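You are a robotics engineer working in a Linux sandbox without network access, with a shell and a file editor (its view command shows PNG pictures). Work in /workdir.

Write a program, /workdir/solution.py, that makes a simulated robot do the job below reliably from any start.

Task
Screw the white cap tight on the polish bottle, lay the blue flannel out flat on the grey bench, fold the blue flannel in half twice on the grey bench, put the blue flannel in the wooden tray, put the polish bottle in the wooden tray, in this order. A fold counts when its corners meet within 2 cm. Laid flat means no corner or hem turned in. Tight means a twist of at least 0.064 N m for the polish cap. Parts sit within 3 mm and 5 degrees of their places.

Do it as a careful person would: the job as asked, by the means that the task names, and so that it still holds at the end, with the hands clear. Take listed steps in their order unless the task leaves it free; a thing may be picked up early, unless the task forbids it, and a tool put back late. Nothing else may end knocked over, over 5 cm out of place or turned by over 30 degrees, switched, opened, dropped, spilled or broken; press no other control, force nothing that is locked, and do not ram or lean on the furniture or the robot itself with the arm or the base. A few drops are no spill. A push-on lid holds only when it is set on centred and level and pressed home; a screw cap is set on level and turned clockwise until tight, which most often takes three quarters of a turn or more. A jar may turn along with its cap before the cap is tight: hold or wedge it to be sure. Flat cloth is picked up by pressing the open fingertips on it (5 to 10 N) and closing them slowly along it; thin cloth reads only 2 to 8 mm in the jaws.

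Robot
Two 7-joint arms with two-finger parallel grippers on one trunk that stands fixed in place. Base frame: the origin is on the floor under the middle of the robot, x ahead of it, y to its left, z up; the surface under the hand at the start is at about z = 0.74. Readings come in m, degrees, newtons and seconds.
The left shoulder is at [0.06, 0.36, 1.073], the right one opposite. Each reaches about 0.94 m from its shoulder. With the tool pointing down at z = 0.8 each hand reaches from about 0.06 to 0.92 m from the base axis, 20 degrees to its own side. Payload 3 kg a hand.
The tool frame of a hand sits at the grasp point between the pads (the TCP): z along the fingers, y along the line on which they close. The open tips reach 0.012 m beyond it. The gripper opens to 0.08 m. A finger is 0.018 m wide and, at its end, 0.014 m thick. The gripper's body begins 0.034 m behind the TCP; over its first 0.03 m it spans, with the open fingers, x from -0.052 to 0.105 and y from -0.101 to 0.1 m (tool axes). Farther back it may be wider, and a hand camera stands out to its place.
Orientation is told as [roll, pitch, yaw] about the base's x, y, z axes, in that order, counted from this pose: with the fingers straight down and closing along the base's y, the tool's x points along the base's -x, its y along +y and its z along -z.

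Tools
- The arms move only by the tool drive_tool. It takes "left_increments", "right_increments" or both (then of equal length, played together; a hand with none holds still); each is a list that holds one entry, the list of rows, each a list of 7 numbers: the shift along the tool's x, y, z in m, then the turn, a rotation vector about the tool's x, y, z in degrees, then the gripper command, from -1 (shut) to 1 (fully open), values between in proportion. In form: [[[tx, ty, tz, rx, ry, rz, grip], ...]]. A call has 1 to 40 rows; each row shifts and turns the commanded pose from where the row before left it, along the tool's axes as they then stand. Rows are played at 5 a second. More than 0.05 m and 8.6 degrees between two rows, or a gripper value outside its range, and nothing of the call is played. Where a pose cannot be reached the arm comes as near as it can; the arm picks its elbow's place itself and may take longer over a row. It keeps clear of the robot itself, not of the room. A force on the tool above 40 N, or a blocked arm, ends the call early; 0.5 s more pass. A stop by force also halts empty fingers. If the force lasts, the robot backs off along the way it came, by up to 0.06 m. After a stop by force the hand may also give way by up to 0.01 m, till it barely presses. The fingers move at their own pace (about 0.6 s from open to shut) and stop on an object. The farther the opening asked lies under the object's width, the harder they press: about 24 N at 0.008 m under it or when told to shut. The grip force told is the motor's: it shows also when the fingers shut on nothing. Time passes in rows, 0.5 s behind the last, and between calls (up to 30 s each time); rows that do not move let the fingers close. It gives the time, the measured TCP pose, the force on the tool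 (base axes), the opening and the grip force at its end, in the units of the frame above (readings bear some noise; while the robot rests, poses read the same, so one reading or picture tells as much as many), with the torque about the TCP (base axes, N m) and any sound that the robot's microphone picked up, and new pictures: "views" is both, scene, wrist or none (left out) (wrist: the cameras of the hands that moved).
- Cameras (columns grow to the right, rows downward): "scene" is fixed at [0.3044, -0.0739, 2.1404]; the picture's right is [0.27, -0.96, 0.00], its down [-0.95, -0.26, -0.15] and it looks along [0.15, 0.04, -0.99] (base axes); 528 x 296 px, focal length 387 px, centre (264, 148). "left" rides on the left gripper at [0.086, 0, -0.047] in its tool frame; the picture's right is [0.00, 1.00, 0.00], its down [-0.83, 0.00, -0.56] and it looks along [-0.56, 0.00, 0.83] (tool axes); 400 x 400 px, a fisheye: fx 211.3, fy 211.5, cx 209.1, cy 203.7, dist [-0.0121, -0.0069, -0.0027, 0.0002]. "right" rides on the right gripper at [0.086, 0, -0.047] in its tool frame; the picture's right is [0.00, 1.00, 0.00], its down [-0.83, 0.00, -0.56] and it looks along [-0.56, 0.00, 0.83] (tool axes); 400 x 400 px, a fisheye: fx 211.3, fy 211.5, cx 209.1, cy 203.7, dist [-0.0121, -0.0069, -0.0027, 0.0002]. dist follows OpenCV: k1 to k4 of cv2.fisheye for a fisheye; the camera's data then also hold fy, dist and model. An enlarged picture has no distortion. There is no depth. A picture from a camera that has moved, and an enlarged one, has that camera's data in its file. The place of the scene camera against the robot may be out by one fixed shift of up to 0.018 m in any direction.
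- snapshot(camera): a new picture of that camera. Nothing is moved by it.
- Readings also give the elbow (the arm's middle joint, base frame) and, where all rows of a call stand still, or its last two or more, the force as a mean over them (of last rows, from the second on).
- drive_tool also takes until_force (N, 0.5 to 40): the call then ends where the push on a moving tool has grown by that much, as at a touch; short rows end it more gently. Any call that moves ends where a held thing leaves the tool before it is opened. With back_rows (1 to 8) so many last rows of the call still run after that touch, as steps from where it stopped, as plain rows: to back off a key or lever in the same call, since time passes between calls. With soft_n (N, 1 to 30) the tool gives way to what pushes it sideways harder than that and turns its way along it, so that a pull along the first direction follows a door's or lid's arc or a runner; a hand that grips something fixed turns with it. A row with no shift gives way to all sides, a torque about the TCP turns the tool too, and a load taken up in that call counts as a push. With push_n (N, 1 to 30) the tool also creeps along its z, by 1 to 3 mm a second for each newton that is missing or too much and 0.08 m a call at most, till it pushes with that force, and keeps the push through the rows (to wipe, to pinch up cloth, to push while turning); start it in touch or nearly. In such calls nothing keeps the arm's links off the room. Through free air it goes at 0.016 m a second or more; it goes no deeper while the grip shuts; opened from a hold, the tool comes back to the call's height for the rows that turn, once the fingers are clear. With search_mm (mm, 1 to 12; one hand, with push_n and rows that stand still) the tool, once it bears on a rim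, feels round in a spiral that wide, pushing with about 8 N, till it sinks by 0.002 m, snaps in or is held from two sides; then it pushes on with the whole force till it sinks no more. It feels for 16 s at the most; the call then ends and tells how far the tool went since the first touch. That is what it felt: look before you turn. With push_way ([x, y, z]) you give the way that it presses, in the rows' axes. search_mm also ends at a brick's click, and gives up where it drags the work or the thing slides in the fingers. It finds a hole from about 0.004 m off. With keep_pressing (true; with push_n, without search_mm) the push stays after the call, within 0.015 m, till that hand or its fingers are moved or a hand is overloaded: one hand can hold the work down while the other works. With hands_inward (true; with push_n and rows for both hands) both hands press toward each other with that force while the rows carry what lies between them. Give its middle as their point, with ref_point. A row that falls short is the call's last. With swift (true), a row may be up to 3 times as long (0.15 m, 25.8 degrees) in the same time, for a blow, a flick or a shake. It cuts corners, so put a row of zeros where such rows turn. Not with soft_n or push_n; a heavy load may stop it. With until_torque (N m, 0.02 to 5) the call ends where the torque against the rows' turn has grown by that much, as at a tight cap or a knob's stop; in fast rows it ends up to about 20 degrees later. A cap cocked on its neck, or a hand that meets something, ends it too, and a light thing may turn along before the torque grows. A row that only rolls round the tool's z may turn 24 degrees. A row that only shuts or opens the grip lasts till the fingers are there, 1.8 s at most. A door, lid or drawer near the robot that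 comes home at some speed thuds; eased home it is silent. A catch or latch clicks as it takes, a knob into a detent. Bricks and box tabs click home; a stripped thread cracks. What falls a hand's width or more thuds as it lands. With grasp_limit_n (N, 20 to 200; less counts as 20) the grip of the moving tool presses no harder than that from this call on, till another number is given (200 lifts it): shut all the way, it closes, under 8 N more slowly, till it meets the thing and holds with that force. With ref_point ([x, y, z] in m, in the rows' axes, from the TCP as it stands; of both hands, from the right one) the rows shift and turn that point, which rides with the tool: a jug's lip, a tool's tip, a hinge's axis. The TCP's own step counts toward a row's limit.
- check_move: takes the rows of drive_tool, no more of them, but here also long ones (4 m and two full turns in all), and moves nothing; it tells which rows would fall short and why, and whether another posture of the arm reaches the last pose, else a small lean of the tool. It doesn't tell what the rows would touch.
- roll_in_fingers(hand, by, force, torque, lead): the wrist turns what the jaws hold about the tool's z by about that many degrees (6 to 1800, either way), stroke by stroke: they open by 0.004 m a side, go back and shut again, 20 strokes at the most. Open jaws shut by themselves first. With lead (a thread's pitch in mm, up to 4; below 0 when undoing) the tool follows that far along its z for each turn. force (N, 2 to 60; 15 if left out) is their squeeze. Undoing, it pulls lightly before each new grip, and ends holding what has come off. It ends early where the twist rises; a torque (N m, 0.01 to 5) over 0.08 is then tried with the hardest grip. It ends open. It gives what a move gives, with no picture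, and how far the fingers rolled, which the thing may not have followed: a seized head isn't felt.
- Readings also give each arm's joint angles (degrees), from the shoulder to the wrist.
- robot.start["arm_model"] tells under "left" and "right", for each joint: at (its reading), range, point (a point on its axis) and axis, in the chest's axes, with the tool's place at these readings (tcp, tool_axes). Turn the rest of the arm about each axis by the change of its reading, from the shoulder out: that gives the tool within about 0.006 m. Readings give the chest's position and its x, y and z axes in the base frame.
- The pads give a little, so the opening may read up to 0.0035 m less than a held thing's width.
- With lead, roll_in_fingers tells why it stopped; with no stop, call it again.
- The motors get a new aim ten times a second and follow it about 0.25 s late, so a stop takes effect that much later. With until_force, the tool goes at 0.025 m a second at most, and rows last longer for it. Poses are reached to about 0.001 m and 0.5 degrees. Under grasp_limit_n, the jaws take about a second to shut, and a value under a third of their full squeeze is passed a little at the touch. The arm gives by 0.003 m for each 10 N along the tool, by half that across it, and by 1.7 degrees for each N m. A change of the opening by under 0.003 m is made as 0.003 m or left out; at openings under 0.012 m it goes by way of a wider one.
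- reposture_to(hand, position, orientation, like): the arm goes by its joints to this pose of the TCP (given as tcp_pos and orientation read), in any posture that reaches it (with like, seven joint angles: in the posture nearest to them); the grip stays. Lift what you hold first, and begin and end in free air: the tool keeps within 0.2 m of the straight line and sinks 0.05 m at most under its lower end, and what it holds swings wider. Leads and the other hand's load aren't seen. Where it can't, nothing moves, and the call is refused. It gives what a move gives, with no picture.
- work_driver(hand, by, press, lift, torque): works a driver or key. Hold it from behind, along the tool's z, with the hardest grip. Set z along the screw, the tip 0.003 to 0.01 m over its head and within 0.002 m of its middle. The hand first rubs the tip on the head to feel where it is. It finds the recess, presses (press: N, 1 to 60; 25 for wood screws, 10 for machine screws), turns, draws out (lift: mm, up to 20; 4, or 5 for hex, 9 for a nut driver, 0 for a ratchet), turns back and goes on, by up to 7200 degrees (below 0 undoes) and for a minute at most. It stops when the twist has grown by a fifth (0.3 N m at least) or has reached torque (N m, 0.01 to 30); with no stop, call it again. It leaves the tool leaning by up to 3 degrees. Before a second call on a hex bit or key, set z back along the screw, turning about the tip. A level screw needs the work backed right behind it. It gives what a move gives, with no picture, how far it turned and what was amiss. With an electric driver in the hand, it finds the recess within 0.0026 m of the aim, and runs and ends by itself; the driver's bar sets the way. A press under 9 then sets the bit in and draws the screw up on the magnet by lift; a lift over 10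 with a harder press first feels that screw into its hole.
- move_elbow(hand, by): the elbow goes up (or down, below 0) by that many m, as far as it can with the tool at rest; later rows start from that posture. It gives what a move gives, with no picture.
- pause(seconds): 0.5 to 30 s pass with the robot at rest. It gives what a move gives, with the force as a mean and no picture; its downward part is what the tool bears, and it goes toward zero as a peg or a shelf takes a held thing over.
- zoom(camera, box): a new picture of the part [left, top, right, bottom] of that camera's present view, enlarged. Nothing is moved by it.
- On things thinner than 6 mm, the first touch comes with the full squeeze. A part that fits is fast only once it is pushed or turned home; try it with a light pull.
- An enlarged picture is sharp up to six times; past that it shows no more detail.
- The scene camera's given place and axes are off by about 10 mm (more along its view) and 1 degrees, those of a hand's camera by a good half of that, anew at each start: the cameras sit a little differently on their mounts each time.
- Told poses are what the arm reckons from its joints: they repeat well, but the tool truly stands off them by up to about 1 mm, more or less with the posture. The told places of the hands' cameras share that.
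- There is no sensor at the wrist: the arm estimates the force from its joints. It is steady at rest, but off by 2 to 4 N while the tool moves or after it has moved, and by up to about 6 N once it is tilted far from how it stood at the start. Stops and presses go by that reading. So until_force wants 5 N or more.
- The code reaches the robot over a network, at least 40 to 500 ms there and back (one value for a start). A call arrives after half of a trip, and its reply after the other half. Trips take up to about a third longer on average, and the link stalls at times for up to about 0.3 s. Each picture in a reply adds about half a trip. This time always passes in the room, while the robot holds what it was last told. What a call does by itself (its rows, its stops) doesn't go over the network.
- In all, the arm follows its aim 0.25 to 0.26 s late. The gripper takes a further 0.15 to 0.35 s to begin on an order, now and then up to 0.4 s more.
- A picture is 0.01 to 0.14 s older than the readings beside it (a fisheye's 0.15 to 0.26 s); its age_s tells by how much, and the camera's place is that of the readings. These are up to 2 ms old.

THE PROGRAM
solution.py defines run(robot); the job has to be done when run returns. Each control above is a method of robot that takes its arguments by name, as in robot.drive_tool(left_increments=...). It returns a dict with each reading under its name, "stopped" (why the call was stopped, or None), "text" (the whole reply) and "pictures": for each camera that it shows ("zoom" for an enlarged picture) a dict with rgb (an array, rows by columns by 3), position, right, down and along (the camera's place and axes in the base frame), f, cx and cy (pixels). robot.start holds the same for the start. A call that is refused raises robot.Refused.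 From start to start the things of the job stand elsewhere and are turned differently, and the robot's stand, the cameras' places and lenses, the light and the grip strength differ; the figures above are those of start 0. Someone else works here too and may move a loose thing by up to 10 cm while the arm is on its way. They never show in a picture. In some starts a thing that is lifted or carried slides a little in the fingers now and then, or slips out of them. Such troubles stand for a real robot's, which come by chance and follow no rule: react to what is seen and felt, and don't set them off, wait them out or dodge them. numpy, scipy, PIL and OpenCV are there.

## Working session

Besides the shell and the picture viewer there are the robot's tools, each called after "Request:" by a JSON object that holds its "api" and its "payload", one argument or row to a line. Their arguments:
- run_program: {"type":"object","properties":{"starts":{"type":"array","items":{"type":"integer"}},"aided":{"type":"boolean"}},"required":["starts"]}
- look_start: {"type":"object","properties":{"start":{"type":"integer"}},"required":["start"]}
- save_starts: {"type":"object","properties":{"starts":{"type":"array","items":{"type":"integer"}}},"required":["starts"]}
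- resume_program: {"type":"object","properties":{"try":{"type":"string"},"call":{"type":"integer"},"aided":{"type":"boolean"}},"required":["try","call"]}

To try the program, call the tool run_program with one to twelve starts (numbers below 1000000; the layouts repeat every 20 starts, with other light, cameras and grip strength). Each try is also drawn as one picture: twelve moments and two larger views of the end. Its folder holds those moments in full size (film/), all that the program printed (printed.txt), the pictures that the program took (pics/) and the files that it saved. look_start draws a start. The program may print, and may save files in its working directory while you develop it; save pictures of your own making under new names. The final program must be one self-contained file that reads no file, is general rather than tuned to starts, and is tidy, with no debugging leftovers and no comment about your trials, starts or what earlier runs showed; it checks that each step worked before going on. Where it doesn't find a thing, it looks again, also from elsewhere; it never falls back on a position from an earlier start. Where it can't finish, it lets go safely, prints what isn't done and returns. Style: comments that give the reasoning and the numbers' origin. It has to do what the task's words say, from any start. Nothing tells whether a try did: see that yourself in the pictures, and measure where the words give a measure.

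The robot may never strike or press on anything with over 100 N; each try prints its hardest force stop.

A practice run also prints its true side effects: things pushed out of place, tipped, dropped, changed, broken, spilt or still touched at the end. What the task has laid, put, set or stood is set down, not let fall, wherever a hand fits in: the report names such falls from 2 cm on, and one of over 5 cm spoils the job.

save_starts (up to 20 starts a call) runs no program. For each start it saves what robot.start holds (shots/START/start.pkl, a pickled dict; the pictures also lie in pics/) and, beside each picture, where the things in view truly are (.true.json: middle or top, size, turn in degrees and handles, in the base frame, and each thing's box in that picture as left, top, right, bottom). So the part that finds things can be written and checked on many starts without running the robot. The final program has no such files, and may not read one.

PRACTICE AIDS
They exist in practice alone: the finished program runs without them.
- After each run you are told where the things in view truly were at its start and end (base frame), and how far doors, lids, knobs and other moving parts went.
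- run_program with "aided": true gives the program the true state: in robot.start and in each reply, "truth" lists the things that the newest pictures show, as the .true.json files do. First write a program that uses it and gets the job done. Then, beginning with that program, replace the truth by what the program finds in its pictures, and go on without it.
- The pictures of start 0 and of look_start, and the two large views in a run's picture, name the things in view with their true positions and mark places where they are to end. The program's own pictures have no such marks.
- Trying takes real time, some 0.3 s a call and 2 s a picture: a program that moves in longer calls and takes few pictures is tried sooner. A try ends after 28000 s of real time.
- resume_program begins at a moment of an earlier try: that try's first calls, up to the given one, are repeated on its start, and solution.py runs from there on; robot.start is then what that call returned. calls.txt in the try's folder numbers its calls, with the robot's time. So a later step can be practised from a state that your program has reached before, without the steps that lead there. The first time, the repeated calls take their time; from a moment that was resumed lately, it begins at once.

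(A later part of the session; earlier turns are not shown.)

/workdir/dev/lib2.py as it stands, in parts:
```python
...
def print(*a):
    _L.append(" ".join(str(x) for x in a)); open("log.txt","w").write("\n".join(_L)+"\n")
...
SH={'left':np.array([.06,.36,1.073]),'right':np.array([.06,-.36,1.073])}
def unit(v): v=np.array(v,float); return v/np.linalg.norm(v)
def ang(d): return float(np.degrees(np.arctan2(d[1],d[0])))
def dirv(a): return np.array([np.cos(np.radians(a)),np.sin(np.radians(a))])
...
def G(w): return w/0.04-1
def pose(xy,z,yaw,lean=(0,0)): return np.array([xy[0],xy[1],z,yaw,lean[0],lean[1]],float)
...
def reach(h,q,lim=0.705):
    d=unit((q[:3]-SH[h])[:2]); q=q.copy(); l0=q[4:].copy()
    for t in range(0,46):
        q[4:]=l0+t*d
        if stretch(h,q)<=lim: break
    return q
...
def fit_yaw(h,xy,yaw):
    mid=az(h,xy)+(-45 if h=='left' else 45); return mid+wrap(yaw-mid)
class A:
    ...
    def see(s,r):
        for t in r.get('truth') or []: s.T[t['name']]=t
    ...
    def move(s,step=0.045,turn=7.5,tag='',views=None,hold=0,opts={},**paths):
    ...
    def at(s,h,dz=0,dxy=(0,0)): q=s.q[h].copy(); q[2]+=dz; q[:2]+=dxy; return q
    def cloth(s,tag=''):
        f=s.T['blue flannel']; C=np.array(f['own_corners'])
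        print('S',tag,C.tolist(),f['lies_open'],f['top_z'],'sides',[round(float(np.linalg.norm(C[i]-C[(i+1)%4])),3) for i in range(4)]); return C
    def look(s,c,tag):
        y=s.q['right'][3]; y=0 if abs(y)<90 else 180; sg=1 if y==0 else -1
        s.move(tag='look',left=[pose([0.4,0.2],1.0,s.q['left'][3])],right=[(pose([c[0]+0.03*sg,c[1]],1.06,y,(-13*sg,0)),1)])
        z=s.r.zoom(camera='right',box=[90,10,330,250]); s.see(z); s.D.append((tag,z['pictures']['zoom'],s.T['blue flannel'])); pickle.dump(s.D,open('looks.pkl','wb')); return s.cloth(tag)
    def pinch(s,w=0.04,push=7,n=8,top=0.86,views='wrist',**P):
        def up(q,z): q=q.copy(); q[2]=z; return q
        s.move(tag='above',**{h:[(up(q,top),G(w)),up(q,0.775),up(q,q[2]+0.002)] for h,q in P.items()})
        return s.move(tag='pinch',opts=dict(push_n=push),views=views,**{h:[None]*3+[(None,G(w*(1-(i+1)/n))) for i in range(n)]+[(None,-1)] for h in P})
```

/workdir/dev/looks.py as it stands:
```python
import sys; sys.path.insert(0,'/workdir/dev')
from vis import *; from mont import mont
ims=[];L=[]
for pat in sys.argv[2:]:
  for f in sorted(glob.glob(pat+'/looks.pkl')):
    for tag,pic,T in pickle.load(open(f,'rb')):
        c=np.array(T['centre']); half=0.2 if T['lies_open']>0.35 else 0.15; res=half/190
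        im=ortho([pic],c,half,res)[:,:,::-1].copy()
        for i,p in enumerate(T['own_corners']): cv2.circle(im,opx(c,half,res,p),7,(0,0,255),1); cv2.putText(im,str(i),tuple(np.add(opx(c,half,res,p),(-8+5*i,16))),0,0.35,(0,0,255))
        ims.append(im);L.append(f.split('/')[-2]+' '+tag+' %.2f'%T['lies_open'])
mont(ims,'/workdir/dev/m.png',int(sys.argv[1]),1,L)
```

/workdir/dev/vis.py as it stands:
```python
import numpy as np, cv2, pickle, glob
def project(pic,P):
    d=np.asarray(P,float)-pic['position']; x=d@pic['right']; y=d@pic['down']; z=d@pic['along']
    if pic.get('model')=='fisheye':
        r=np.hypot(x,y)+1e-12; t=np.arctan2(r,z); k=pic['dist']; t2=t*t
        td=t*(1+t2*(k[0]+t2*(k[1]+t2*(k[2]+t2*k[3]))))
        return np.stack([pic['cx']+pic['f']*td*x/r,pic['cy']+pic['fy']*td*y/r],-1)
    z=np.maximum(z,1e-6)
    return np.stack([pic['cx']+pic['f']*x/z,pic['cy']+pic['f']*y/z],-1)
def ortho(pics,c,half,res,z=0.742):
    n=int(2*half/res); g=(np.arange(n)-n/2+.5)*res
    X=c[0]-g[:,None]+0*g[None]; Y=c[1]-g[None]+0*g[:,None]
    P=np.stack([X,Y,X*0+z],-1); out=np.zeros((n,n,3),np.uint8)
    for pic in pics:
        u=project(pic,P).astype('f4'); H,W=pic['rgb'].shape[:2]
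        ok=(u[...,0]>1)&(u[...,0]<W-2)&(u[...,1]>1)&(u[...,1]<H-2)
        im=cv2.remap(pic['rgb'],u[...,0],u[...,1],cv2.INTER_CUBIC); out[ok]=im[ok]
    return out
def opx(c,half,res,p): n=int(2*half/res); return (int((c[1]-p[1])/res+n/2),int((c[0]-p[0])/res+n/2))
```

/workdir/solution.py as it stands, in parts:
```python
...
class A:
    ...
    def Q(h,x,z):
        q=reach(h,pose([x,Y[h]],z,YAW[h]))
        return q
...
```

View /workdir/dev/m.png

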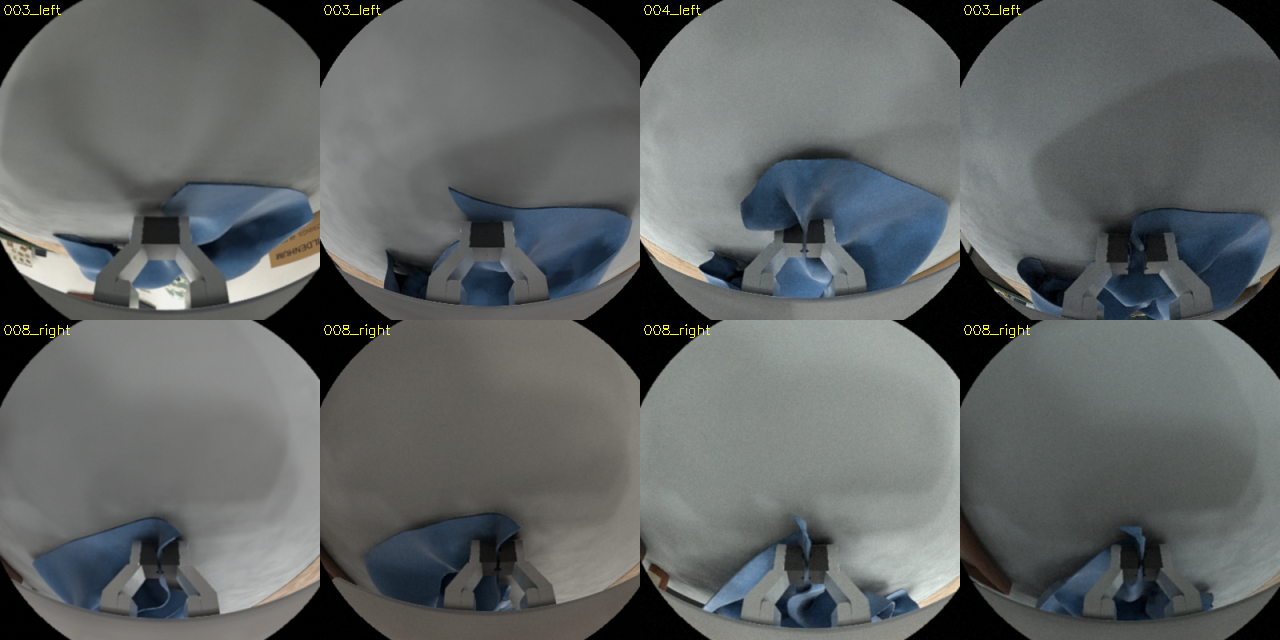

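Request:
{"api": "save_starts", "payload": {
  "starts": [29,49,69,89,109]
}}

```text
shots/29: start.pkl, pics/000_scene.true.json, pics/000_right.true.json, pics/000_left.true.json
shots/49: start.pkl, pics/000_scene.true.json, pics/000_right.true.json, pics/000_left.true.json
shots/69: start.pkl, pics/000_scene.true.json, pics/000_right.true.json, pics/000_left.true.json
shots/89: start.pkl, pics/000_scene.true.json, pics/000_right.true.json, pics/000_left.true.json
shots/109: start.pkl, pics/000_scene.true.json, pics/000_right.true.json, pics/000_left.true.json
```

```bash
cd /workdir; python3 - <<'E'
import pickle
V=[pickle.load(open(f'shots/{s}/start.pkl','rb'))['pictures']['scene']['position'] for s in (9,29,49,69,89,109)]
open('dev/var.py','w').write("VP=np.array(%s)\ndef variant(robot): return int(np.argmin(np.linalg.norm(VP-robot.start['pictures']['scene']['position'],axis=1)))\n"%[[float(x) for x in v] for v in V])
print(V)
E
cat > dev/flat9.py <<'E'
def flatten(a):
    T=a.T
    a.move(left=[pose([0.35,0.3],1.05,0)],right=[pose([0.4,-0.55],1.05,0)],views='both')
    f=T['blue flannel']; C=np.array(f['own_corners']); c=np.array(f['centre'])
    bench=np.array(T['grey bench']['top']); tray=np.array(T['care tray']['top']); front=bench[0]-0.435
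    L=0.31; ins=0.032; e=ins/2**.5
    yl=tray[1]-0.15
    d=unit((c-C[3])[:2]); p=C[3,:2]+ins*d
    q=reach('left',pose(p,0.755,fit_yaw('left',p,ang(d))))
    a.pinch(left=q,views=None)
    to=p+0.13*dirv(115)
    a.move(tag='drag',step=0.03,left=[a.at('left',0.03),pose(to,0.80,-60)],views='scene'); C=a.cloth('dragged')
    d=dirv(ang((C[3]-C[2])[:2])+35); p=C[2,:2]+ins*d
    q=reach('right',pose(p,0.755,fit_yaw('right',p,ang(d))))
    a.pinch(right=q,views=None)
    Y={'left':yl-e,'right':yl-L+e}; YAW={'left':-135,'right':135}
    H=ZT+0.37; x0=max(front-0.02,0.28)
    P={h:a.q[h].copy() for h in SH}
    a.move(tag='lift',step=0.035,**{h:[a.at(h,0.08),pose((P[h][:2]+[x0,Y[h]])/2,1.0,(P[h][3]+YAW[h])/2),pose([x0,Y[h]],H,YAW[h])] for h in SH})
    xe=front+0.015+0.38-e
    pts=[(x0,H-0.13),(x0+0.08,H-0.19),(xe-0.05,0.785),(xe,0.77)]
    a.move(tag='lay',step=0.03,**{h:[reach(h,pose([x,Y[h]],z,YAW[h]),0.714) for x,z in pts] for h in SH})
    a.move(tag='open',**{h:[(None,G(0.035))]*4+[a.at(h,0.1)] for h in SH})
    return a.look([xe-0.17,yl-L/2],'flat')
E
cat dev/lib2.py dev/var.py dev/flat9.py - > solution.py <<'E'
def run(robot):
    a=A(robot); v=variant(robot); print('variant',v)
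    C=flatten(a)
    if a.T['blue flannel']['lies_open']<0.85: return
    ex,ey,yaw0,yaw1,zend,wipe=[(.02,.02,45,45,.775,0),(.02,.02,45,45,.764,.04),(.02,.02,45,100,.77,0),(.015,.028,0,0,.77,0),(.028,.015,90,90,.77,0),(.02,.02,45,45,.785,0)][v]
    SG={'left':-1,'right':1}; N={'left':C[0],'right':C[1]}; F={'left':C[3],'right':C[2]}
    u=unit((C[3]+C[2]-C[0]-C[1])[:2]); w=np.array([-u[1],u[0]])
    P={h:N[h][:2]+ex*u+SG[h]*ey*w for h in SH}; Q={h:F[h][:2]-ex*u+SG[h]*ey*w for h in SH}
    a.pinch(w=0.03,top=0.84,**{h:pose(P[h],0.755,ang(u)+SG[h]*yaw0) for h in SH})
    path=[(0.03,0.785),(0.25,0.86),(0.5,0.89),(0.75,0.85),(0.93,0.80),(1,zend)]
    a.move(tag='fold',step=0.025,views='wrist',**{h:[reach(h,pose(P[h]+s*(Q[h]-P[h]),z,ang(u)+SG[h]*(yaw0+s*(yaw1-yaw0))),0.714) for s,z in path] for h in SH})
    a.move(tag='open',step=0.02,**{h:[(None,G(0.035))]*4+[a.at(h,0.005,wipe*u*(h=='right')),a.at(h,0.1,wipe*u*(h=='right'))] for h in SH})
    C=a.look((C[3]+C[2])[:2]/2-0.09*u,'fold1')
    print('gaps',np.round(1000*(C[0]-C[3])).tolist(),np.round(1000*(C[1]-C[2])).tolist())
    # second fold, right -> left
    back,ey,yaw,lean=[(.09,.02,90,0),(.06,.02,90,0),(.04,.02,90,0),(.06,.025,0,0),(.06,.02,90,40),(.09,.02,90,40)][v]
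    R=(C[1]+C[2])[:2]/2; Lc=(C[0]+C[3])[:2]/2
    p=R-back*u+ey*w; q=Lc-back*u-ey*w
    a.pinch(w=0.04,top=0.84,right=pose(p,0.757,ang(u)+yaw))
    path=[(0.03,0.785),(0.25,0.85),(0.5,0.875),(0.75,0.845),(0.93,0.805),(1,0.785)]
    a.move(tag='fold2',step=0.025,views='wrist',right=[pose(p+s*(q-p),z,ang(u)+yaw,-w*lean*s) for s,z in path])
    a.move(tag='open',step=0.02,right=[(None,G(0.04))]*4+[a.at('right',0.1,0.03*w)])
    C=a.look(Lc-0.09*u-0.08*w,'fold2')
    print('gaps',np.round(1000*(C-C.mean(0))).tolist())
E
```

```text
[array([0.4696, 0.0455, 1.7873]), array([0.8573, 0.0275, 1.7392]), array([ 0.7839, -0.0254,  1.7635]), array([0.6281, 0.1558, 1.7754]), array([ 0.6412, -0.2347,  1.7587]), array([ 0.4824, -0.0365,  1.7896])]
```

Request:
{"api": "run_program", "payload": {
  "starts": [9,29,49,69,89,109],
  "aided": true
}}

```text
start 9: the program ran to its end; ended at 86 s after 23 calls; force stops 0; side effects: none; picture: runs/015_start9/film.png
truly, at the start (base frame, m): polish bottle middle [0.487, 0.132, 0.792], turned -23.0 degrees; polish cap middle [0.476, 0.044, 0.748], turned -137.0 degrees; blue flannel middle [0.569, -0.316, 0.759], its own corners [[0.478, -0.305, 0.741], [0.571, -0.332, 0.741], [0.723, -0.343, 0.741], [0.52, -0.197, 0.744]], 30% lying open; grey bench top [0.795, 0.168, 0.74], turned -90.0 degrees; care tray top [0.721, 0.029, 0.745], turned -92.0 degrees; black power plug middle [0.563, 0.238, 0.745], turned -170.0 degrees; white power plug middle [0.513, 0.231, 0.745], turned -168.0 degrees; orange patch plug middle [0.463, 0.272, 0.746], turned -160.0 degrees; white power lead middle [0.513, 0.34, 0.742]; black power lead middle [0.563, 0.39, 0.742]; orange patch lead middle [0.463, 0.375, 0.743]; blue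 patch plug middle [0.413, 0.355, 0.746], turned -162.0 degrees; white power plug middle [0.513, 0.449, 0.745], turned -167.0 degrees; wooden tray middle [0.721, 0.029, 0.752], turned -92.0 degrees; orange patch plug middle [0.463, 0.478, 0.746], turned -160.0 degrees; black power plug middle [0.513, 0.528, 0.745], turned -170.0 degrees
truly, at the end (base frame, m): polish bottle middle [0.487, 0.132, 0.792], turned -23.0 degrees; polish cap middle [0.476, 0.044, 0.748], turned -137.0 degrees; blue flannel middle [0.668, -0.222, 0.75], its own corners [[0.747, -0.141, 0.784], [0.622, -0.094, 0.757], [0.782, -0.39, 0.741], [0.751, -0.131, 0.767]], 34% lying open; grey bench top [0.795, 0.168, 0.74], turned -90.0 degrees; care tray top [0.721, 0.029, 0.745], turned -92.0 degrees; orange patch plug middle [0.463, 0.272, 0.746], turned -160.0 degrees; white power plug middle [0.513, 0.231, 0.745], turned -168.0 degrees; blue patch plug middle [0.413, 0.355, 0.746], turned -162.0 degrees; black power plug middle [0.563, 0.238, 0.745], turned -170.0 degrees; white power lead middle [0.513, 0.34, 0.742]; orange patch lead middle [0.463, 0.375, 0.743]; black power lead middle [0.563, 0.39, 0.742]; white power plug middle [0.513, 0.449, 0.745], turned -167.0 degrees; orange patch plug middle [0.463, 0.478, 0.746], turned -160.0 degrees; wooden tray middle [0.721, 0.029, 0.752], turned -92.0 degrees; blue patch lead middle [0.413, 0.535, 0.743]

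start 29: the program ran to its end; ended at 42 s after 11 calls; force stops 0; side effects: none; picture: runs/015_start29/film.png
truly, at the start (base frame, m): polish bottle middle [0.487, 0.132, 0.792], turned -23.0 degrees; polish cap middle [0.476, 0.044, 0.748], turned -137.0 degrees; blue flannel middle [0.569, -0.316, 0.759], its own corners [[0.478, -0.305, 0.741], [0.571, -0.332, 0.741], [0.723, -0.343, 0.741], [0.52, -0.197, 0.744]], 30% lying open; grey bench top [0.795, 0.168, 0.74], turned -90.0 degrees; care tray top [0.721, 0.029, 0.745], turned -92.0 degrees; black power plug middle [0.563, 0.238, 0.745], turned -170.0 degrees; white power plug middle [0.513, 0.231, 0.745], turned -168.0 degrees; orange patch plug middle [0.463, 0.272, 0.746], turned -160.0 degrees; white power lead middle [0.513, 0.34, 0.742]; black power lead middle [0.563, 0.39, 0.742]; orange patch lead middle [0.463, 0.375, 0.743]; blue patch plug middle [0.413, 0.355, 0.746], turned -162.0 degrees; white power plug middle [0.513, 0.449, 0.745], turned -167.0 degrees; wooden tray middle [0.721, 0.029, 0.752], turned -92.0 degrees
truly, at the end (base frame, m): polish bottle middle [0.487, 0.132, 0.792], turned -23.0 degrees; polish cap middle [0.476, 0.044, 0.748], turned -137.0 degrees; blue flannel middle [0.528, -0.248, 0.756], its own corners [[0.471, -0.304, 0.741], [0.568, -0.322, 0.741], [0.667, -0.248, 0.741], [0.457, -0.059, 0.765]], 40% lying open; grey bench top [0.795, 0.168, 0.74], turned -90.0 degrees; care tray top [0.721, 0.029, 0.745], turned -92.0 degrees; orange patch plug middle [0.463, 0.272, 0.746], turned -160.0 degrees; white power plug middle [0.513, 0.231, 0.745], turned -168.0 degrees; blue patch plug middle [0.413, 0.355, 0.746], turned -162.0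 degrees; black power plug middle [0.563, 0.238, 0.745], turned -170.0 degrees; white power lead middle [0.513, 0.34, 0.742]; orange patch lead middle [0.463, 0.375, 0.743]; black power lead middle [0.563, 0.39, 0.742]; orange patch plug middle [0.463, 0.478, 0.746], turned -160.0 degrees; white power plug middle [0.513, 0.449, 0.745], turned -167.0 degrees; blue patch lead middle [0.413, 0.535, 0.743]; black power plug middle [0.513, 0.528, 0.745], turned -170.0 degrees

start 49: the program ran to its end; ended at 79 s after 23 calls; force stops 1, the hardest at 40 N; side effects: none; picture: runs/015_start49/film.png
truly, at the start (base frame, m): polish bottle middle [0.487, 0.132, 0.792], turned -23.0 degrees; polish cap middle [0.476, 0.044, 0.748], turned -137.0 degrees; blue flannel middle [0.569, -0.316, 0.759], its own corners [[0.478, -0.305, 0.741], [0.571, -0.332, 0.741], [0.723, -0.343, 0.741], [0.52, -0.197, 0.744]], 30% lying open; grey bench top [0.795, 0.168, 0.74], turned -90.0 degrees; care tray top [0.721, 0.029, 0.745], turned -92.0 degrees; white power plug middle [0.513, 0.231, 0.745], turned -168.0 degrees; black power plug middle [0.563, 0.238, 0.745], turned -170.0 degrees; orange patch plug middle [0.463, 0.272, 0.746], turned -160.0 degrees; white power lead middle [0.513, 0.34, 0.742]; orange patch lead middle [0.463, 0.375, 0.743]; blue patch plug middle [0.413, 0.355, 0.746], turned -162.0 degrees; black power lead middle [0.563, 0.39, 0.742]; white power plug middle [0.513, 0.449, 0.745], turned -167.0 degrees; orange patch plug middle [0.463, 0.478, 0.746], turned -160.0 degrees; wooden tray middle [0.721, 0.029, 0.752], turned -92.0 degrees; black power plug middle [0.513, 0.528, 0.745], turned -170.0 degrees
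truly, at the end (base frame, m): polish bottle middle [0.487, 0.132, 0.792], turned -23.0 degrees; polish cap middle [0.476, 0.044, 0.748], turned -137.0 degrees; blue flannel middle [0.565, -0.189, 0.747], its own corners [[0.394, -0.094, 0.741], [0.535, -0.218, 0.743], [0.551, -0.342, 0.745], [0.782, -0.156, 0.751]], 50% lying open; grey bench top [0.795, 0.168, 0.74], turned -90.0 degrees; care tray top [0.721, 0.029, 0.745], turned -92.0 degrees; orange patch plug middle [0.463, 0.272, 0.746], turned -160.0 degrees; blue patch plug middle [0.413, 0.355, 0.746], turned -162.0 degrees; black power plug middle [0.563, 0.238, 0.745], turned -170.0 degrees; white power lead middle [0.513, 0.34, 0.742]; orange patch lead middle [0.463, 0.375, 0.743]; black power lead middle [0.563, 0.39, 0.742]; white power plug middle [0.513, 0.449, 0.745], turned -167.0 degrees; orange patch plug middle [0.463, 0.478, 0.746], turned -160.0 degrees; blue patch lead middle [0.413, 0.535, 0.743]; black power plug middle [0.513, 0.528, 0.745], turned -170.0 degrees; wooden tray middle [0.721, 0.029, 0.752], turned -92.0 degrees

start 69: the program ran to its end; ended at 44 s after 11 calls; force stops 0; side effects: none; picture: runs/015_start69/film.png
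truly, at the start (base frame, m): polish bottle middle [0.487, 0.132, 0.792], turned -23.0 degrees; polish cap middle [0.476, 0.044, 0.748], turned -137.0 degrees; blue flannel middle [0.569, -0.316, 0.759], its own corners [[0.478, -0.305, 0.741], [0.571, -0.332, 0.741], [0.723, -0.343, 0.741], [0.52, -0.197, 0.744]], 30% lying open; grey bench top [0.795, 0.168, 0.74], turned -90.0 degrees; care tray top [0.721, 0.029, 0.745], turned -92.0 degrees; black power plug middle [0.563, 0.238, 0.745], turned -170.0 degrees; white power plug middle [0.513, 0.231, 0.745], turned -168.0 degrees; orange patch plug middle [0.463, 0.272, 0.746], turned -160.0 degrees; white power lead middle [0.513, 0.34, 0.742]; black power lead middle [0.563, 0.39, 0.742]; orange patch lead middle [0.463, 0.375, 0.743]; blue patch plug middle [0.413, 0.355, 0.746], turned -162.0 degrees; white power plug middle [0.513, 0.449, 0.745], turned -167.0 degrees; orange patch plug middle [0.463, 0.478, 0.746], turned -160.0 degrees; black power plug middle [0.513, 0.528, 0.745], turned -170.0 degrees; black power plug middle [0.563, 0.542, 0.745], turned -170.0 degrees
truly, at the end (base frame, m): polish bottle middle [0.487, 0.132, 0.792], turned -23.0 degrees; polish cap middle [0.476, 0.044, 0.748], turned -137.0 degrees; blue flannel middle [0.585, -0.285, 0.753], its own corners [[0.48, -0.32, 0.741], [0.507, -0.365, 0.741], [0.755, -0.431, 0.754], [0.764, -0.126, 0.746]], 55% lying open; grey bench top [0.795, 0.168, 0.74], turned -90.0 degrees; care tray top [0.721, 0.029, 0.745], turned -92.0 degrees; orange patch plug middle [0.463, 0.272, 0.746], turned -160.0 degrees; white power plug middle [0.513, 0.231, 0.745], turned -168.0 degrees; blue patch plug middle [0.413, 0.355, 0.746], turned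 -162.0 degrees; black power plug middle [0.563, 0.238, 0.745], turned -170.0 degrees; white power lead middle [0.513, 0.34, 0.742]; orange patch lead middle [0.463, 0.375, 0.743]; black power lead middle [0.563, 0.39, 0.742]; orange patch plug middle [0.463, 0.478, 0.746], turned -160.0 degrees; white power plug middle [0.513, 0.449, 0.745], turned -167.0 degrees; blue patch lead middle [0.413, 0.535, 0.743]; black power plug middle [0.513, 0.528, 0.745], turned -170.0 degrees

start 89: the program ran to its end; ended at 38 s after 11 calls; force stops 0; side effects: none; picture: runs/015_start89/film.png
truly, at the start (base frame, m): polish bottle middle [0.488, 0.132, 0.792], turned -23.0 degrees; polish cap middle [0.476, 0.044, 0.748], turned -137.0 degrees; blue flannel middle [0.569, -0.317, 0.759], its own corners [[0.478, -0.306, 0.741], [0.571, -0.332, 0.741], [0.722, -0.343, 0.741], [0.52, -0.198, 0.744]], 30% lying open; grey bench top [0.795, 0.168, 0.74], turned -90.0 degrees; care tray top [0.721, 0.029, 0.745], turned -92.0 degrees; black power plug middle [0.563, 0.238, 0.745], turned -170.0 degrees; black power lead middle [0.563, 0.39, 0.742]; white power lead middle [0.513, 0.34, 0.742]; white power plug middle [0.513, 0.231, 0.745], turned -168.0 degrees; orange patch plug middle [0.463, 0.272, 0.746], turned -160.0 degrees; orange patch lead middle [0.463, 0.375, 0.743]; white power plug middle [0.513, 0.449, 0.745], turned -167.0 degrees; pedalboard middle [0.706, 0.535, 0.78], turned -90.0 degrees; blue patch plug middle [0.413, 0.355, 0.746], turned -162.0 degrees; orange patch plug middle [0.463, 0.478, 0.746], turned -160.0 degrees; black power plug middle [0.513, 0.528, 0.745], turned -170.0 degrees
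truly, at the end (base frame, m): polish bottle middle [0.488, 0.132, 0.792], turned -23.0 degrees; polish cap middle [0.476, 0.044, 0.748], turned -137.0 degrees; blue flannel middle [0.57, -0.409, 0.758], its own corners [[0.454, -0.313, 0.751], [0.531, -0.294, 0.743], [0.758, -0.425, 0.747], [0.479, -0.444, 0.759]], 25% lying open; grey bench top [0.795, 0.168, 0.74], turned -90.0 degrees; care tray top [0.721, 0.029, 0.745], turned -92.0 degrees; orange patch plug middle [0.463, 0.272, 0.746], turned -160.0 degrees; white power plug middle [0.513, 0.231, 0.745], turned -168.0 degrees; blue patch plug middle [0.413, 0.355, 0.746], turned -162.0 degrees; black power plug middle [0.563, 0.238, 0.745], turned -170.0 degrees; white power lead middle [0.513, 0.34, 0.742]; orange patch lead middle [0.463, 0.375, 0.743]; black power lead middle [0.563, 0.39, 0.742]; orange patch plug middle [0.463, 0.478, 0.746], turned -160.0 degrees; white power plug middle [0.513, 0.449, 0.745], turned -167.0 degrees; blue patch lead middle [0.413, 0.535, 0.743]; black power plug middle [0.513, 0.528, 0.745], turned -170.0 degrees

start 109: the program ran to its end; ended at 90 s after 23 calls; force stops 0; side effects: none; picture: runs/015_start109/film.png
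truly, at the start (base frame, m): polish bottle middle [0.488, 0.132, 0.792], turned -23.0 degrees; polish cap middle [0.476, 0.044, 0.748], turned -137.0 degrees; blue flannel middle [0.569, -0.317, 0.759], its own corners [[0.478, -0.306, 0.741], [0.571, -0.332, 0.741], [0.722, -0.343, 0.741], [0.52, -0.198, 0.744]], 30% lying open; grey bench top [0.795, 0.168, 0.74], turned -90.0 degrees; care tray top [0.721, 0.029, 0.745], turned -92.0 degrees; black power plug middle [0.563, 0.238, 0.745], turned -170.0 degrees; white power plug middle [0.513, 0.231, 0.745], turned -168.0 degrees; orange patch plug middle [0.463, 0.272, 0.746], turned -160.0 degrees; white power lead middle [0.513, 0.34, 0.742]; wooden tray middle [0.721, 0.029, 0.752], turned -92.0 degrees; black power lead middle [0.563, 0.39, 0.742]; orange patch lead middle [0.463, 0.375, 0.743]; blue patch plug middle [0.413, 0.355, 0.746], turned -162.0 degrees
truly, at the end (base frame, m): polish bottle middle [0.488, 0.132, 0.792], turned -23.0 degrees; polish cap middle [0.476, 0.044, 0.748], turned -137.0 degrees; blue flannel middle [0.69, -0.218, 0.749], its own corners [[0.767, -0.119, 0.764], [0.627, -0.145, 0.758], [0.784, -0.397, 0.744], [0.797, -0.131, 0.741]], 34% lying open; grey bench top [0.795, 0.168, 0.74], turned -90.0 degrees; care tray top [0.721, 0.029, 0.745], turned -92.0 degrees; orange patch plug middle [0.463, 0.272, 0.746], turned -160.0 degrees; white power plug middle [0.513, 0.231, 0.745], turned -168.0 degrees; blue patch plug middle [0.413, 0.355, 0.746], turned -162.0 degrees; black power plug middle [0.563, 0.238, 0.745], turned -170.0 degrees; white power lead middle [0.513, 0.34, 0.742]; orange patch lead middle [0.463, 0.375, 0.743]; black power lead middle [0.563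, 0.39, 0.742]; white power plug middle [0.513, 0.449, 0.745], turned -167.0 degrees; orange patch plug middle [0.463, 0.478, 0.746], turned -160.0 degrees; wooden tray middle [0.721, 0.029, 0.752], turned -92.0 degrees; blue patch lead middle [0.413, 0.535, 0.743]
```

```bash
cd /workdir; for s in 9 109 49; do echo == $s; cat runs/015_start$s/log.txt | cut -c1-250 | grep -E "^(S|gaps|pinch|fold|variant)" | tail -n +6; done; for s in 29 69 89; do echo == $s;  grep -E "^(pinch|lift|lay)" runs/015_start$s/log.txt | cut -c1-330 ; done; python3 dev/looks.py 3 'runs/015_start9' runs/015_start109 runs/015_start49
```

```text
== 9
pinch t 52.3 sim 8.9 real 41 l [0.392, -0.135, 0.756] [-46, 0, 0] err[1, -1, -3] w0.0025 F[-1.7, -1.1, 8.7] r [0.396, -0.413, 0.758] [44, 0, 0] err[0, 0, -4] w0.0000 F[-2.1, -1.3, 6.2]  
fold t 57.4 sim 5.1 real 33 l [0.728, -0.152, 0.775] [-46, 12, -9] err[0, 2, -5] w0.0025 F[0.6, -1.6, 1.0] r [0.751, -0.407, 0.775] [44, 0, 0] err[-1, 1, -1] w0.0000 F[-1.9, -0.7, 0.3]  
S fold1 [[0.716, -0.128, 0.765], [0.482, -0.241, 0.741], [0.762, -0.433, 0.743], [0.751, -0.128, 0.765]] 0.55 0.774 sides [0.261, 0.34, 0.306, 0.035]
gaps [-35.0, 0.0, 0.0] [-280.0, 192.0, -2.0]
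pinch t 75.8 sim 8.4 real 40 r [0.53, -0.316, 0.759] [89, 0, 0] err[1, 0, -5] w0.0035 F[-4.4, 0.2, 9.5]  
fold2 t 79.7 sim 3.9 real 24 r [0.643, -0.147, 0.785] [89, 0, 0] err[0, -1, -4] w0.0025 F[-1.5, -0.8, 0.6]  
S fold2 [[0.747, -0.141, 0.784], [0.622, -0.094, 0.757], [0.782, -0.39, 0.741], [0.751, -0.131, 0.767]] 0.34 0.794 sides [0.136, 0.337, 0.262, 0.02]
gaps [[22.0, 48.0, 22.0], [-103.0, 95.0, -5.0], [57.0, -201.0, -21.0], [26.0, 58.0, 5.0]]
== 109
pinch t 55.7 sim 5.5 real 25 l [0.413, -0.112, 0.756] [-50, 0, 0] err[0, 0, -2] w0.0021 F[1.1, -2.2, 4.7] r [0.398, -0.386, 0.756] [40, 0, 0] err[0, 0, -3] w0.0000 F[-3.3, 1.3, 15.2]  
fold t 61.2 sim 5.5 real 33 l [0.758, -0.143, 0.785] [-50, 18, -13] err[0, 1, -5] w0.0021 F[0.9, -0.3, -0.2] r [0.745, -0.411, 0.785] [40, 0, 0] err[1, 1, -4] w0.0000 F[0.3, 1.6, 0.5]  
S fold1 [[0.759, -0.118, 0.764], [0.509, -0.212, 0.741], [0.758, -0.438, 0.745], [0.798, -0.13, 0.741]] 0.55 0.767 sides [0.268, 0.336, 0.311, 0.047]
gaps [-39.0, 12.0, 23.0] [-249.0, 226.0, -4.0]
pinch t 77.7 sim 3.7 real 17 r [0.545, -0.295, 0.758] [86, 0, 0] err[1, 0, -5] w0.0022 F[0.3, 0.2, 6.1]  
fold2 t 82.1 sim 4.4 real 25 r [0.687, -0.137, 0.785] [85, -3, -40] err[0, 0, -3] w0.0022 F[-0.2, -0.8, -1.3]  
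S fold2 [[0.767, -0.119, 0.764], [0.627, -0.145, 0.758], [0.784, -0.397, 0.744], [0.797, -0.131, 0.741]] 0.34 0.793 sides [0.143, 0.297, 0.266, 0.04]
gaps [[23.0, 79.0, 12.0], [-117.0, 53.0, 6.0], [40.0, -199.0, -8.0], [53.0, 67.0, -11.0]]
== 49
pinch t 49.1 sim 1.5 real 8 l [0.413, -0.117, 0.756] [-50, 0, 0] err[0, 0, -2] w0.0252 F[-0.6, -1.2, 2.2] r [0.399, -0.393, 0.758] [41, 0, 0] err[2, 0, -2] w0.0250 F[0.0, -1.0, -1.9] stopped in row 4 (right hand): the force on the tool passed its lim
fold t 54.3 sim 5.2 real 12 l [0.752, -0.149, 0.77] [-105, 18, -13] err[0, 0, 0] w0.0000 F[1.2, -0.8, 1.6] r [0.745, -0.416, 0.77] [95, 0, 0] err[0, 0, -1] w0.0000 F[-0.7, 1.1, -1.6]  stops so far: 1, the hardest at 40 N
S fold1 [[0.395, -0.096, 0.741], [0.377, -0.411, 0.741], [0.763, -0.438, 0.751], [0.775, -0.13, 0.751]] 0.96 0.756 sides [0.316, 0.387, 0.308, 0.382]
gaps [-380.0, 34.0, -10.0] [-386.0, 27.0, -10.0]
pinch t 68.7 sim 3.6 real 16 r [0.532, -0.402, 0.76] [85, 0, 0] err[1, 0, -6] w0.0020 F[-0.9, -1.9, 7.9]  stops so far: 1, the hardest at 40 N
fold2 t 72.8 sim 4.1 real 22 r [0.544, -0.13, 0.785] [85, 0, 0] err[0, -1, -3] w0.0020 F[0.0, 0.3, -4.5]  stops so far: 1, the hardest at 40 N
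S fold2 [[0.394, -0.094, 0.741], [0.535, -0.218, 0.743], [0.551, -0.342, 0.745], [0.782, -0.156, 0.751]] 0.5 0.787 sides [0.188, 0.125, 0.297, 0.393]
gaps [[-172.0, 109.0, -4.0], [-30.0, -15.0, -2.0], [-14.0, -140.0, 0.0], [217.0, 47.0, 6.0]]
== 29
pinch t 16.0 sim 8.9 real 42 l [0.531, -0.227, 0.758] [-68, 0, 0] err[2, -1, -4] w0.0035 F[0.4, 0.5, 6.9]  
pinch t 30.6 sim 5.3 real 25 r [0.685, -0.206, 0.756] [193, 0, 0] err[0, 1, -2] w0.0026 F[-0.7, 0.0, 6.9]  
lift t 33.5 sim 2.9 real 16 l [0.34, -0.144, 1.11] [-135, 0, 0] err[132, 35, -228] w0.0032 F[0.8, 1.4, -1.2] r [0.34, -0.408, 1.11] [135, 0, 0] err[323, 191, -258] w0.0026 F[0.6, -0.1, 0.3]  left hand out of reach, approached as far as the arm can: row 4 (row 4: the arm would meet the other arm; short by 0.01 m and 3.0 degrees)
lay t 35.6 sim 2.1 real 12 l [0.732, -0.144, 0.77] [-135, 11, -8] err[-263, 35, 115] w0.0032 F[-0.3, 0.3, -1.7] r [0.732, -0.408, 0.77] [135, 0, 0] err[-92, 177, 91] w0.0026 F[-1.6, -0.6, -0.3]  left hand out of reach, approached as far as the arm can: row 1 (row 1: the arm would meet the other arm; short by 0.007 m and 3.0 degr
== 69
pinch t 10.6 sim 4.3 real 20 l [0.531, -0.227, 0.757] [-68, 0, 0] err[2, -1, -3] w0.0085 F[0.8, -0.4, 6.9]  
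pinch t 29.1 sim 9.7 real 42 r [0.682, -0.198, 0.757] [194, 0, 0] err[0, 0, -3] w0.0030 F[0.7, 1.2, 6.7]  
lift t 31.6 sim 2.5 real 13 l [0.34, -0.144, 1.11] [-135, 0, 0] err[137, 37, -244] w0.0029 F[1.3, 0.9, -0.2] r [0.34, -0.408, 1.11] [135, 0, 0] err[342, 210, -280] w0.0029 F[-1.0, 1.1, -0.1]  left hand out of reach, approached as far as the arm can: row 3 (row 3: the arm would meet the other arm; short by 0.01 m and 0.0 degrees)
lay t 38.4 sim 6.8 real 44 l [0.732, -0.144, 0.77] [-135, 11, -8] err[-2, -1, 0] w0.0023 F[-2.3, -2.0, 0.3] r [0.732, -0.408, 0.77] [135, 0, 0] err[0, 0, 1] w0.0029 F[-0.9, 2.7, 2.5]  
== 89
pinch t 10.2 sim 3.8 real 18 l [0.531, -0.229, 0.758] [-68, 0, 0] err[1, 0, -4] w0.0000 F[-1.3, 1.8, 6.6]  
pinch t 22.6 sim 3.8 real 16 r [0.694, -0.335, 0.757] [182, 0, 0] err[2, 0, -3] w0.0023 F[-0.5, -0.1, 6.8]  
lift t 24.3 sim 1.7 real 8 l [0.34, -0.144, 1.11] [-135, 0, 0] err[190, -82, -286] w0.0000 F[-0.4, 0.4, 0.9] r [0.34, -0.408, 1.11] [135, 0, 0] err[354, 73, -308] w0.0021 F[0.1, -0.3, -0.6]  left hand out of reach, approached as far as the arm can: row 2 (row 2: the arm would meet the other arm; short by 0.01 m and 0.0 degrees)
lay t 31.5 sim 7.2 real 53 l [0.732, -0.144, 0.77] [-135, 11, -8] err[-1, 0, 1] w0.0000 F[-1.0, 1.2, -1.1] r [0.732, -0.408, 0.77] [135, 0, 0] err[1, 0, 0] w0.0023 F[0.7, -0.3, -1.6]  
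```

View /workdir/dev/m.png

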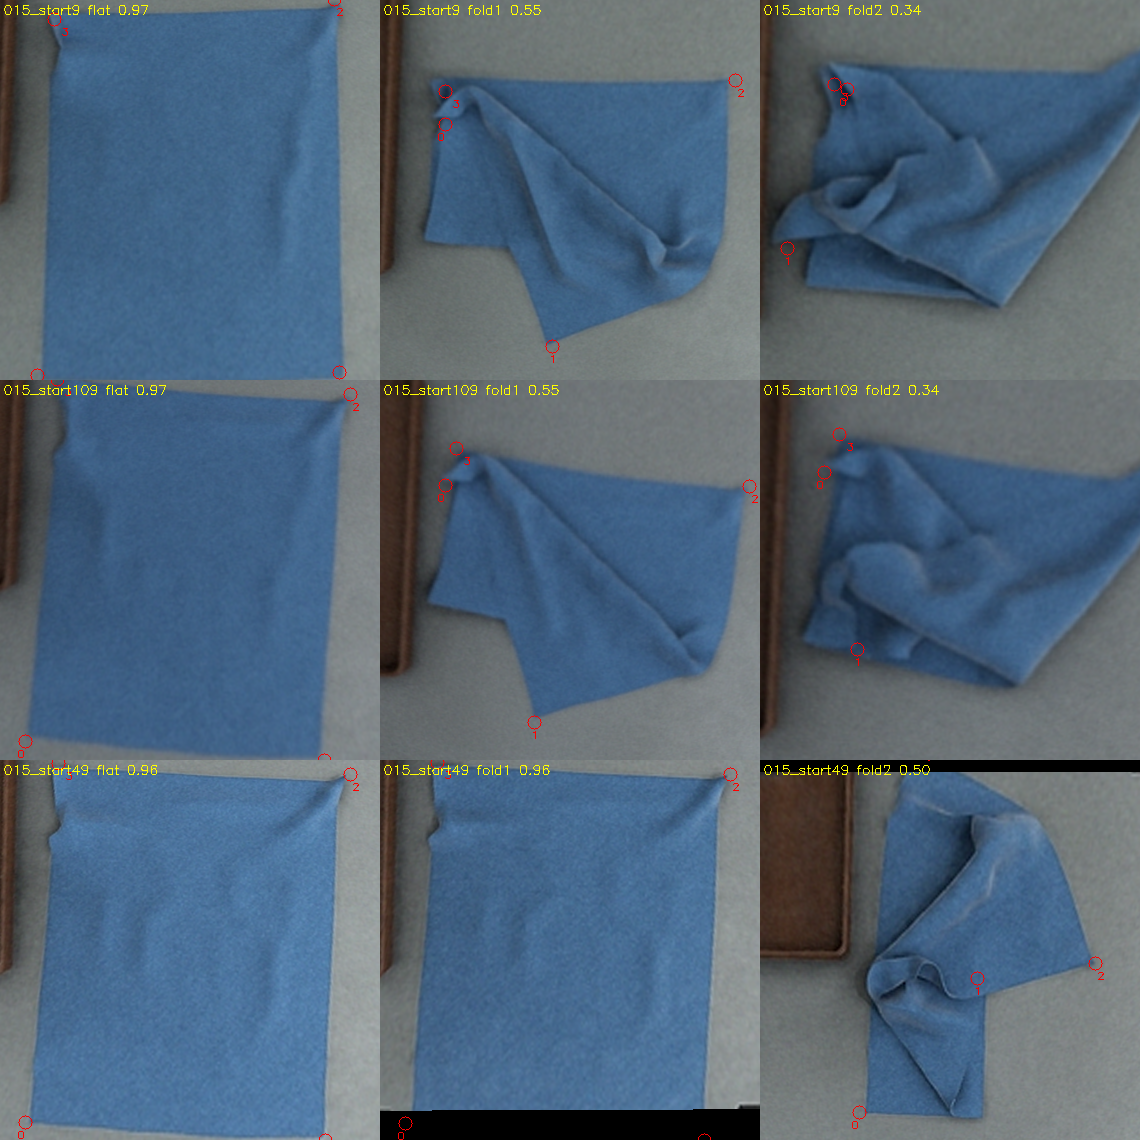

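```bash
cd /workdir; cat >> dev/lib2.py <<'E'
    def nip(s,h,tip,u,first,w=0.03,push=7,n=8,top=0.83,yaw=None,views=None):
        """closing along u (pointing into the cloth); outer finger's inner face `first` from tip; inner finger stays"""
        p=np.array(tip[:2])+u*(first+w/2)
        if yaw is None: yaw=ang(u)+(-90 if h=='left' else 90)
        q=reach(h,pose(p,0.757,yaw))
        def up(z,d=0): r=q.copy(); r[2]=z; r[:2]+=d*u; return r
        s.move(tag='above',**{h:[(up(top),G(w)),up(0.775),up(0.756)]})
        z=s.q[h][2]
        return s.move(tag='pinch',opts=dict(push_n=push),views=views,**{h:[None]*3+[(up(z,w/2*i/n),G(w*(1-(i+1)/n))) for i in range(n)]+[(up(z,w/2),-1)]})
    def shot(s,h,box=None):
        z=s.r.zoom(camera=h,box=box or [100,150,320,370]); s.see(z)
E
cat dev/lib2.py dev/var.py - > solution.py <<'E'
def run(robot):
    a=A(robot); z=robot.snapshot(camera='right'); a.see(z)
    v={41.9:0}.get(0,0); t=robot.start['time_s']; C=a.cloth('start')
    v=0 if C[0,1]<-0.11 else 1 if abs(C[3,0]-0.775)<0.01 else 2
    print('variant',v,t)
    SG={'left':-1,'right':1}; N={'left':C[0],'right':C[1]}; F={'left':C[3],'right':C[2]}
    u=unit((C[3]+C[2]-C[0]-C[1])[:2]); w=np.array([-u[1],u[0]])
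    first,W=[(0.012,0.03),(0.016,0.03),(0.012,0.04)][v]
    for h in SH:
        if v==1: a.nip(h,N[h],unit(u+SG[h]*w),first,W,views='wrist')
        else: a.nip(h,N[h][:2]+SG[h]*w*0.014,u,first,W,views='wrist')
    P={h:a.q[h].copy() for h in SH}
    off={h:P[h][:2]-N[h][:2] for h in SH}
    print('off',off)
    # pinch line is `first+W` from the hem: mirror it
    Q={h:F[h][:2]-(off[h]@u)*u+(off[h]@w)*w for h in SH}
    path=[(0.03,0.785),(0.25,0.85),(0.5,0.885),(0.75,0.85),(0.93,0.795),(1,0.768)]
    a.move(tag='fold',step=0.025,views='wrist',**{h:[reach(h,pose(P[h][:2]+s*(Q[h]-P[h][:2]),z,P[h][3]),0.714) for s,z in path] for h in SH}); a.cloth('held')
    def E(h,d,z): return reach(h,pose(Q[h]+d*u,z,P[h][3]),0.716)
    a.move(tag='open',step=0.02,views='wrist',**{h:[(None,G(0.03))]*4 for h in SH}); a.cloth('opened')
    a.move(tag='wipe',step=0.012,views='wrist',**{h:[E(h,0.01,0.765),E(h,0.06,0.765),E(h,0.06,0.85)] for h in SH})
    C=a.look((C[3]+C[2])[:2]/2-0.09*u,'fold1')
    print('gaps',np.round(1000*(C[0]-C[3])).tolist(),np.round(1000*(C[1]-C[2])).tolist())
E
grep -E "^S flat" runs/015_start{9,49,109}/log.txt; sed -n 9,12p runs/015_start49/calls.txt
```

```text
runs/015_start9/log.txt:S flat [[0.374, -0.115, 0.741], [0.377, -0.432, 0.741], [0.771, -0.427, 0.746], [0.748, -0.132, 0.769]] 0.97 0.769 sides [0.317, 0.394, 0.297, 0.375]
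runs/015_start49/log.txt:S flat [[0.396, -0.096, 0.741], [0.378, -0.412, 0.741], [0.763, -0.438, 0.751], [0.774, -0.131, 0.753]] 0.96 0.756 sides [0.317, 0.386, 0.307, 0.38]
runs/015_start109/log.txt:S flat [[0.397, -0.091, 0.741], [0.377, -0.406, 0.741], [0.763, -0.433, 0.748], [0.78, -0.125, 0.745]] 0.97 0.755 sides [0.316, 0.387, 0.308, 0.385]
9 38.0 s drive_tool
10 41.6 s drive_tool
11 41.7 s zoom
12 47.6 s drive_tool
```

Request:
{"api": "resume_program", "payload": {
  "try": "runs/015_start9",
  "call": 10,
  "aided": true
}}

```text
start 9: the program ran to its end; ended at 65 s after 10 calls; force stops 0; side effects: none; picture: runs/016_start9/film.png
truly, at the start (base frame, m): polish bottle middle [0.487, 0.132, 0.792], turned -23.0 degrees; polish cap middle [0.476, 0.044, 0.748], turned -137.0 degrees; blue flannel middle [0.569, -0.316, 0.759], its own corners [[0.478, -0.305, 0.741], [0.571, -0.332, 0.741], [0.723, -0.343, 0.741], [0.52, -0.197, 0.744]], 30% lying open; grey bench top [0.795, 0.168, 0.74], turned -90.0 degrees; care tray top [0.721, 0.029, 0.745], turned -92.0 degrees; black power plug middle [0.563, 0.238, 0.745], turned -170.0 degrees; white power plug middle [0.513, 0.231, 0.745], turned -168.0 degrees; orange patch plug middle [0.463, 0.272, 0.746], turned -160.0 degrees; white power lead middle [0.513, 0.34, 0.742]; black power lead middle [0.563, 0.39, 0.742]; orange patch lead middle [0.463, 0.375, 0.743]; blue patch plug middle [0.413, 0.355, 0.746], turned -162.0 degrees; white power plug middle [0.513, 0.449, 0.745], turned -167.0 degrees; wooden tray middle [0.721, 0.029, 0.752], turned -92.0 degrees; orange patch plug middle [0.463, 0.478, 0.746], turned -160.0 degrees; black power plug middle [0.513, 0.528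, 0.745], turned -170.0 degrees
truly, at the end (base frame, m): polish bottle middle [0.487, 0.132, 0.792], turned -23.0 degrees; polish cap middle [0.476, 0.044, 0.748], turned -137.0 degrees; blue flannel middle [0.595, -0.266, 0.741], its own corners [[0.419, -0.086, 0.741], [0.384, -0.395, 0.741], [0.773, -0.445, 0.745], [0.792, -0.15, 0.767]], 98% lying open; grey bench top [0.795, 0.168, 0.74], turned -90.0 degrees; care tray top [0.721, 0.029, 0.745], turned -92.0 degrees; orange patch plug middle [0.463, 0.272, 0.746], turned -160.0 degrees; white power plug middle [0.513, 0.231, 0.745], turned -168.0 degrees; black power plug middle [0.563, 0.238, 0.745], turned -170.0 degrees; white power lead middle [0.513, 0.34, 0.742]; orange patch lead middle [0.463, 0.375, 0.743]; black power lead middle [0.563, 0.39, 0.742]; orange patch plug middle [0.463, 0.478, 0.746], turned -160.0 degrees; blue patch lead middle [0.413, 0.535, 0.743]; wooden tray middle [0.721, 0.029, 0.752], turned -92.0 degrees
```

Request:
{"api": "resume_program", "payload": {
  "try": "runs/015_start49",
  "call": 10,
  "aided": true
}}

```text
start 49: the program ran to its end; ended at 65 s after 10 calls; force stops 2, the hardest at 40 N; side effects: none; picture: runs/017_start49/film.png
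truly, at the start (base frame, m): polish bottle middle [0.487, 0.132, 0.792], turned -23.0 degrees; polish cap middle [0.476, 0.044, 0.748], turned -137.0 degrees; blue flannel middle [0.569, -0.316, 0.759], its own corners [[0.478, -0.305, 0.741], [0.571, -0.332, 0.741], [0.723, -0.343, 0.741], [0.52, -0.197, 0.744]], 30% lying open; grey bench top [0.795, 0.168, 0.74], turned -90.0 degrees; care tray top [0.721, 0.029, 0.745], turned -92.0 degrees; white power plug middle [0.513, 0.231, 0.745], turned -168.0 degrees; black power plug middle [0.563, 0.238, 0.745], turned -170.0 degrees; orange patch plug middle [0.463, 0.272, 0.746], turned -160.0 degrees; white power lead middle [0.513, 0.34, 0.742]; orange patch lead middle [0.463, 0.375, 0.743]; blue patch plug middle [0.413, 0.355, 0.746], turned -162.0 degrees; black power lead middle [0.563, 0.39, 0.742]; white power plug middle [0.513, 0.449, 0.745], turned -167.0 degrees; orange patch plug middle [0.463, 0.478, 0.746], turned -160.0 degrees; wooden tray middle [0.721, 0.029, 0.752], turned -92.0 degrees; black power plug middle [0.513, 0.528, 0.745], turned -170.0 degrees
truly, at the end (base frame, m): polish bottle middle [0.487, 0.132, 0.792], turned -23.0 degrees; polish cap middle [0.476, 0.044, 0.748], turned -137.0 degrees; blue flannel middle [0.577, -0.269, 0.741], its own corners [[0.4, -0.104, 0.741], [0.376, -0.408, 0.741], [0.763, -0.438, 0.75], [0.78, -0.129, 0.75]], 98% lying open; grey bench top [0.795, 0.168, 0.74], turned -90.0 degrees; care tray top [0.721, 0.029, 0.745], turned -92.0 degrees; orange patch plug middle [0.463, 0.272, 0.746], turned -160.0 degrees; white power plug middle [0.513, 0.231, 0.745], turned -168.0 degrees; blue patch plug middle [0.413, 0.355, 0.746], turned -162.0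 degrees; black power plug middle [0.563, 0.238, 0.745], turned -170.0 degrees; white power lead middle [0.513, 0.34, 0.742]; orange patch lead middle [0.463, 0.375, 0.743]; black power lead middle [0.563, 0.39, 0.742]; orange patch plug middle [0.463, 0.478, 0.746], turned -160.0 degrees; white power plug middle [0.513, 0.449, 0.745], turned -167.0 degrees; blue patch lead middle [0.413, 0.535, 0.743]; black power plug middle [0.513, 0.528, 0.745], turned -170.0 degrees
```

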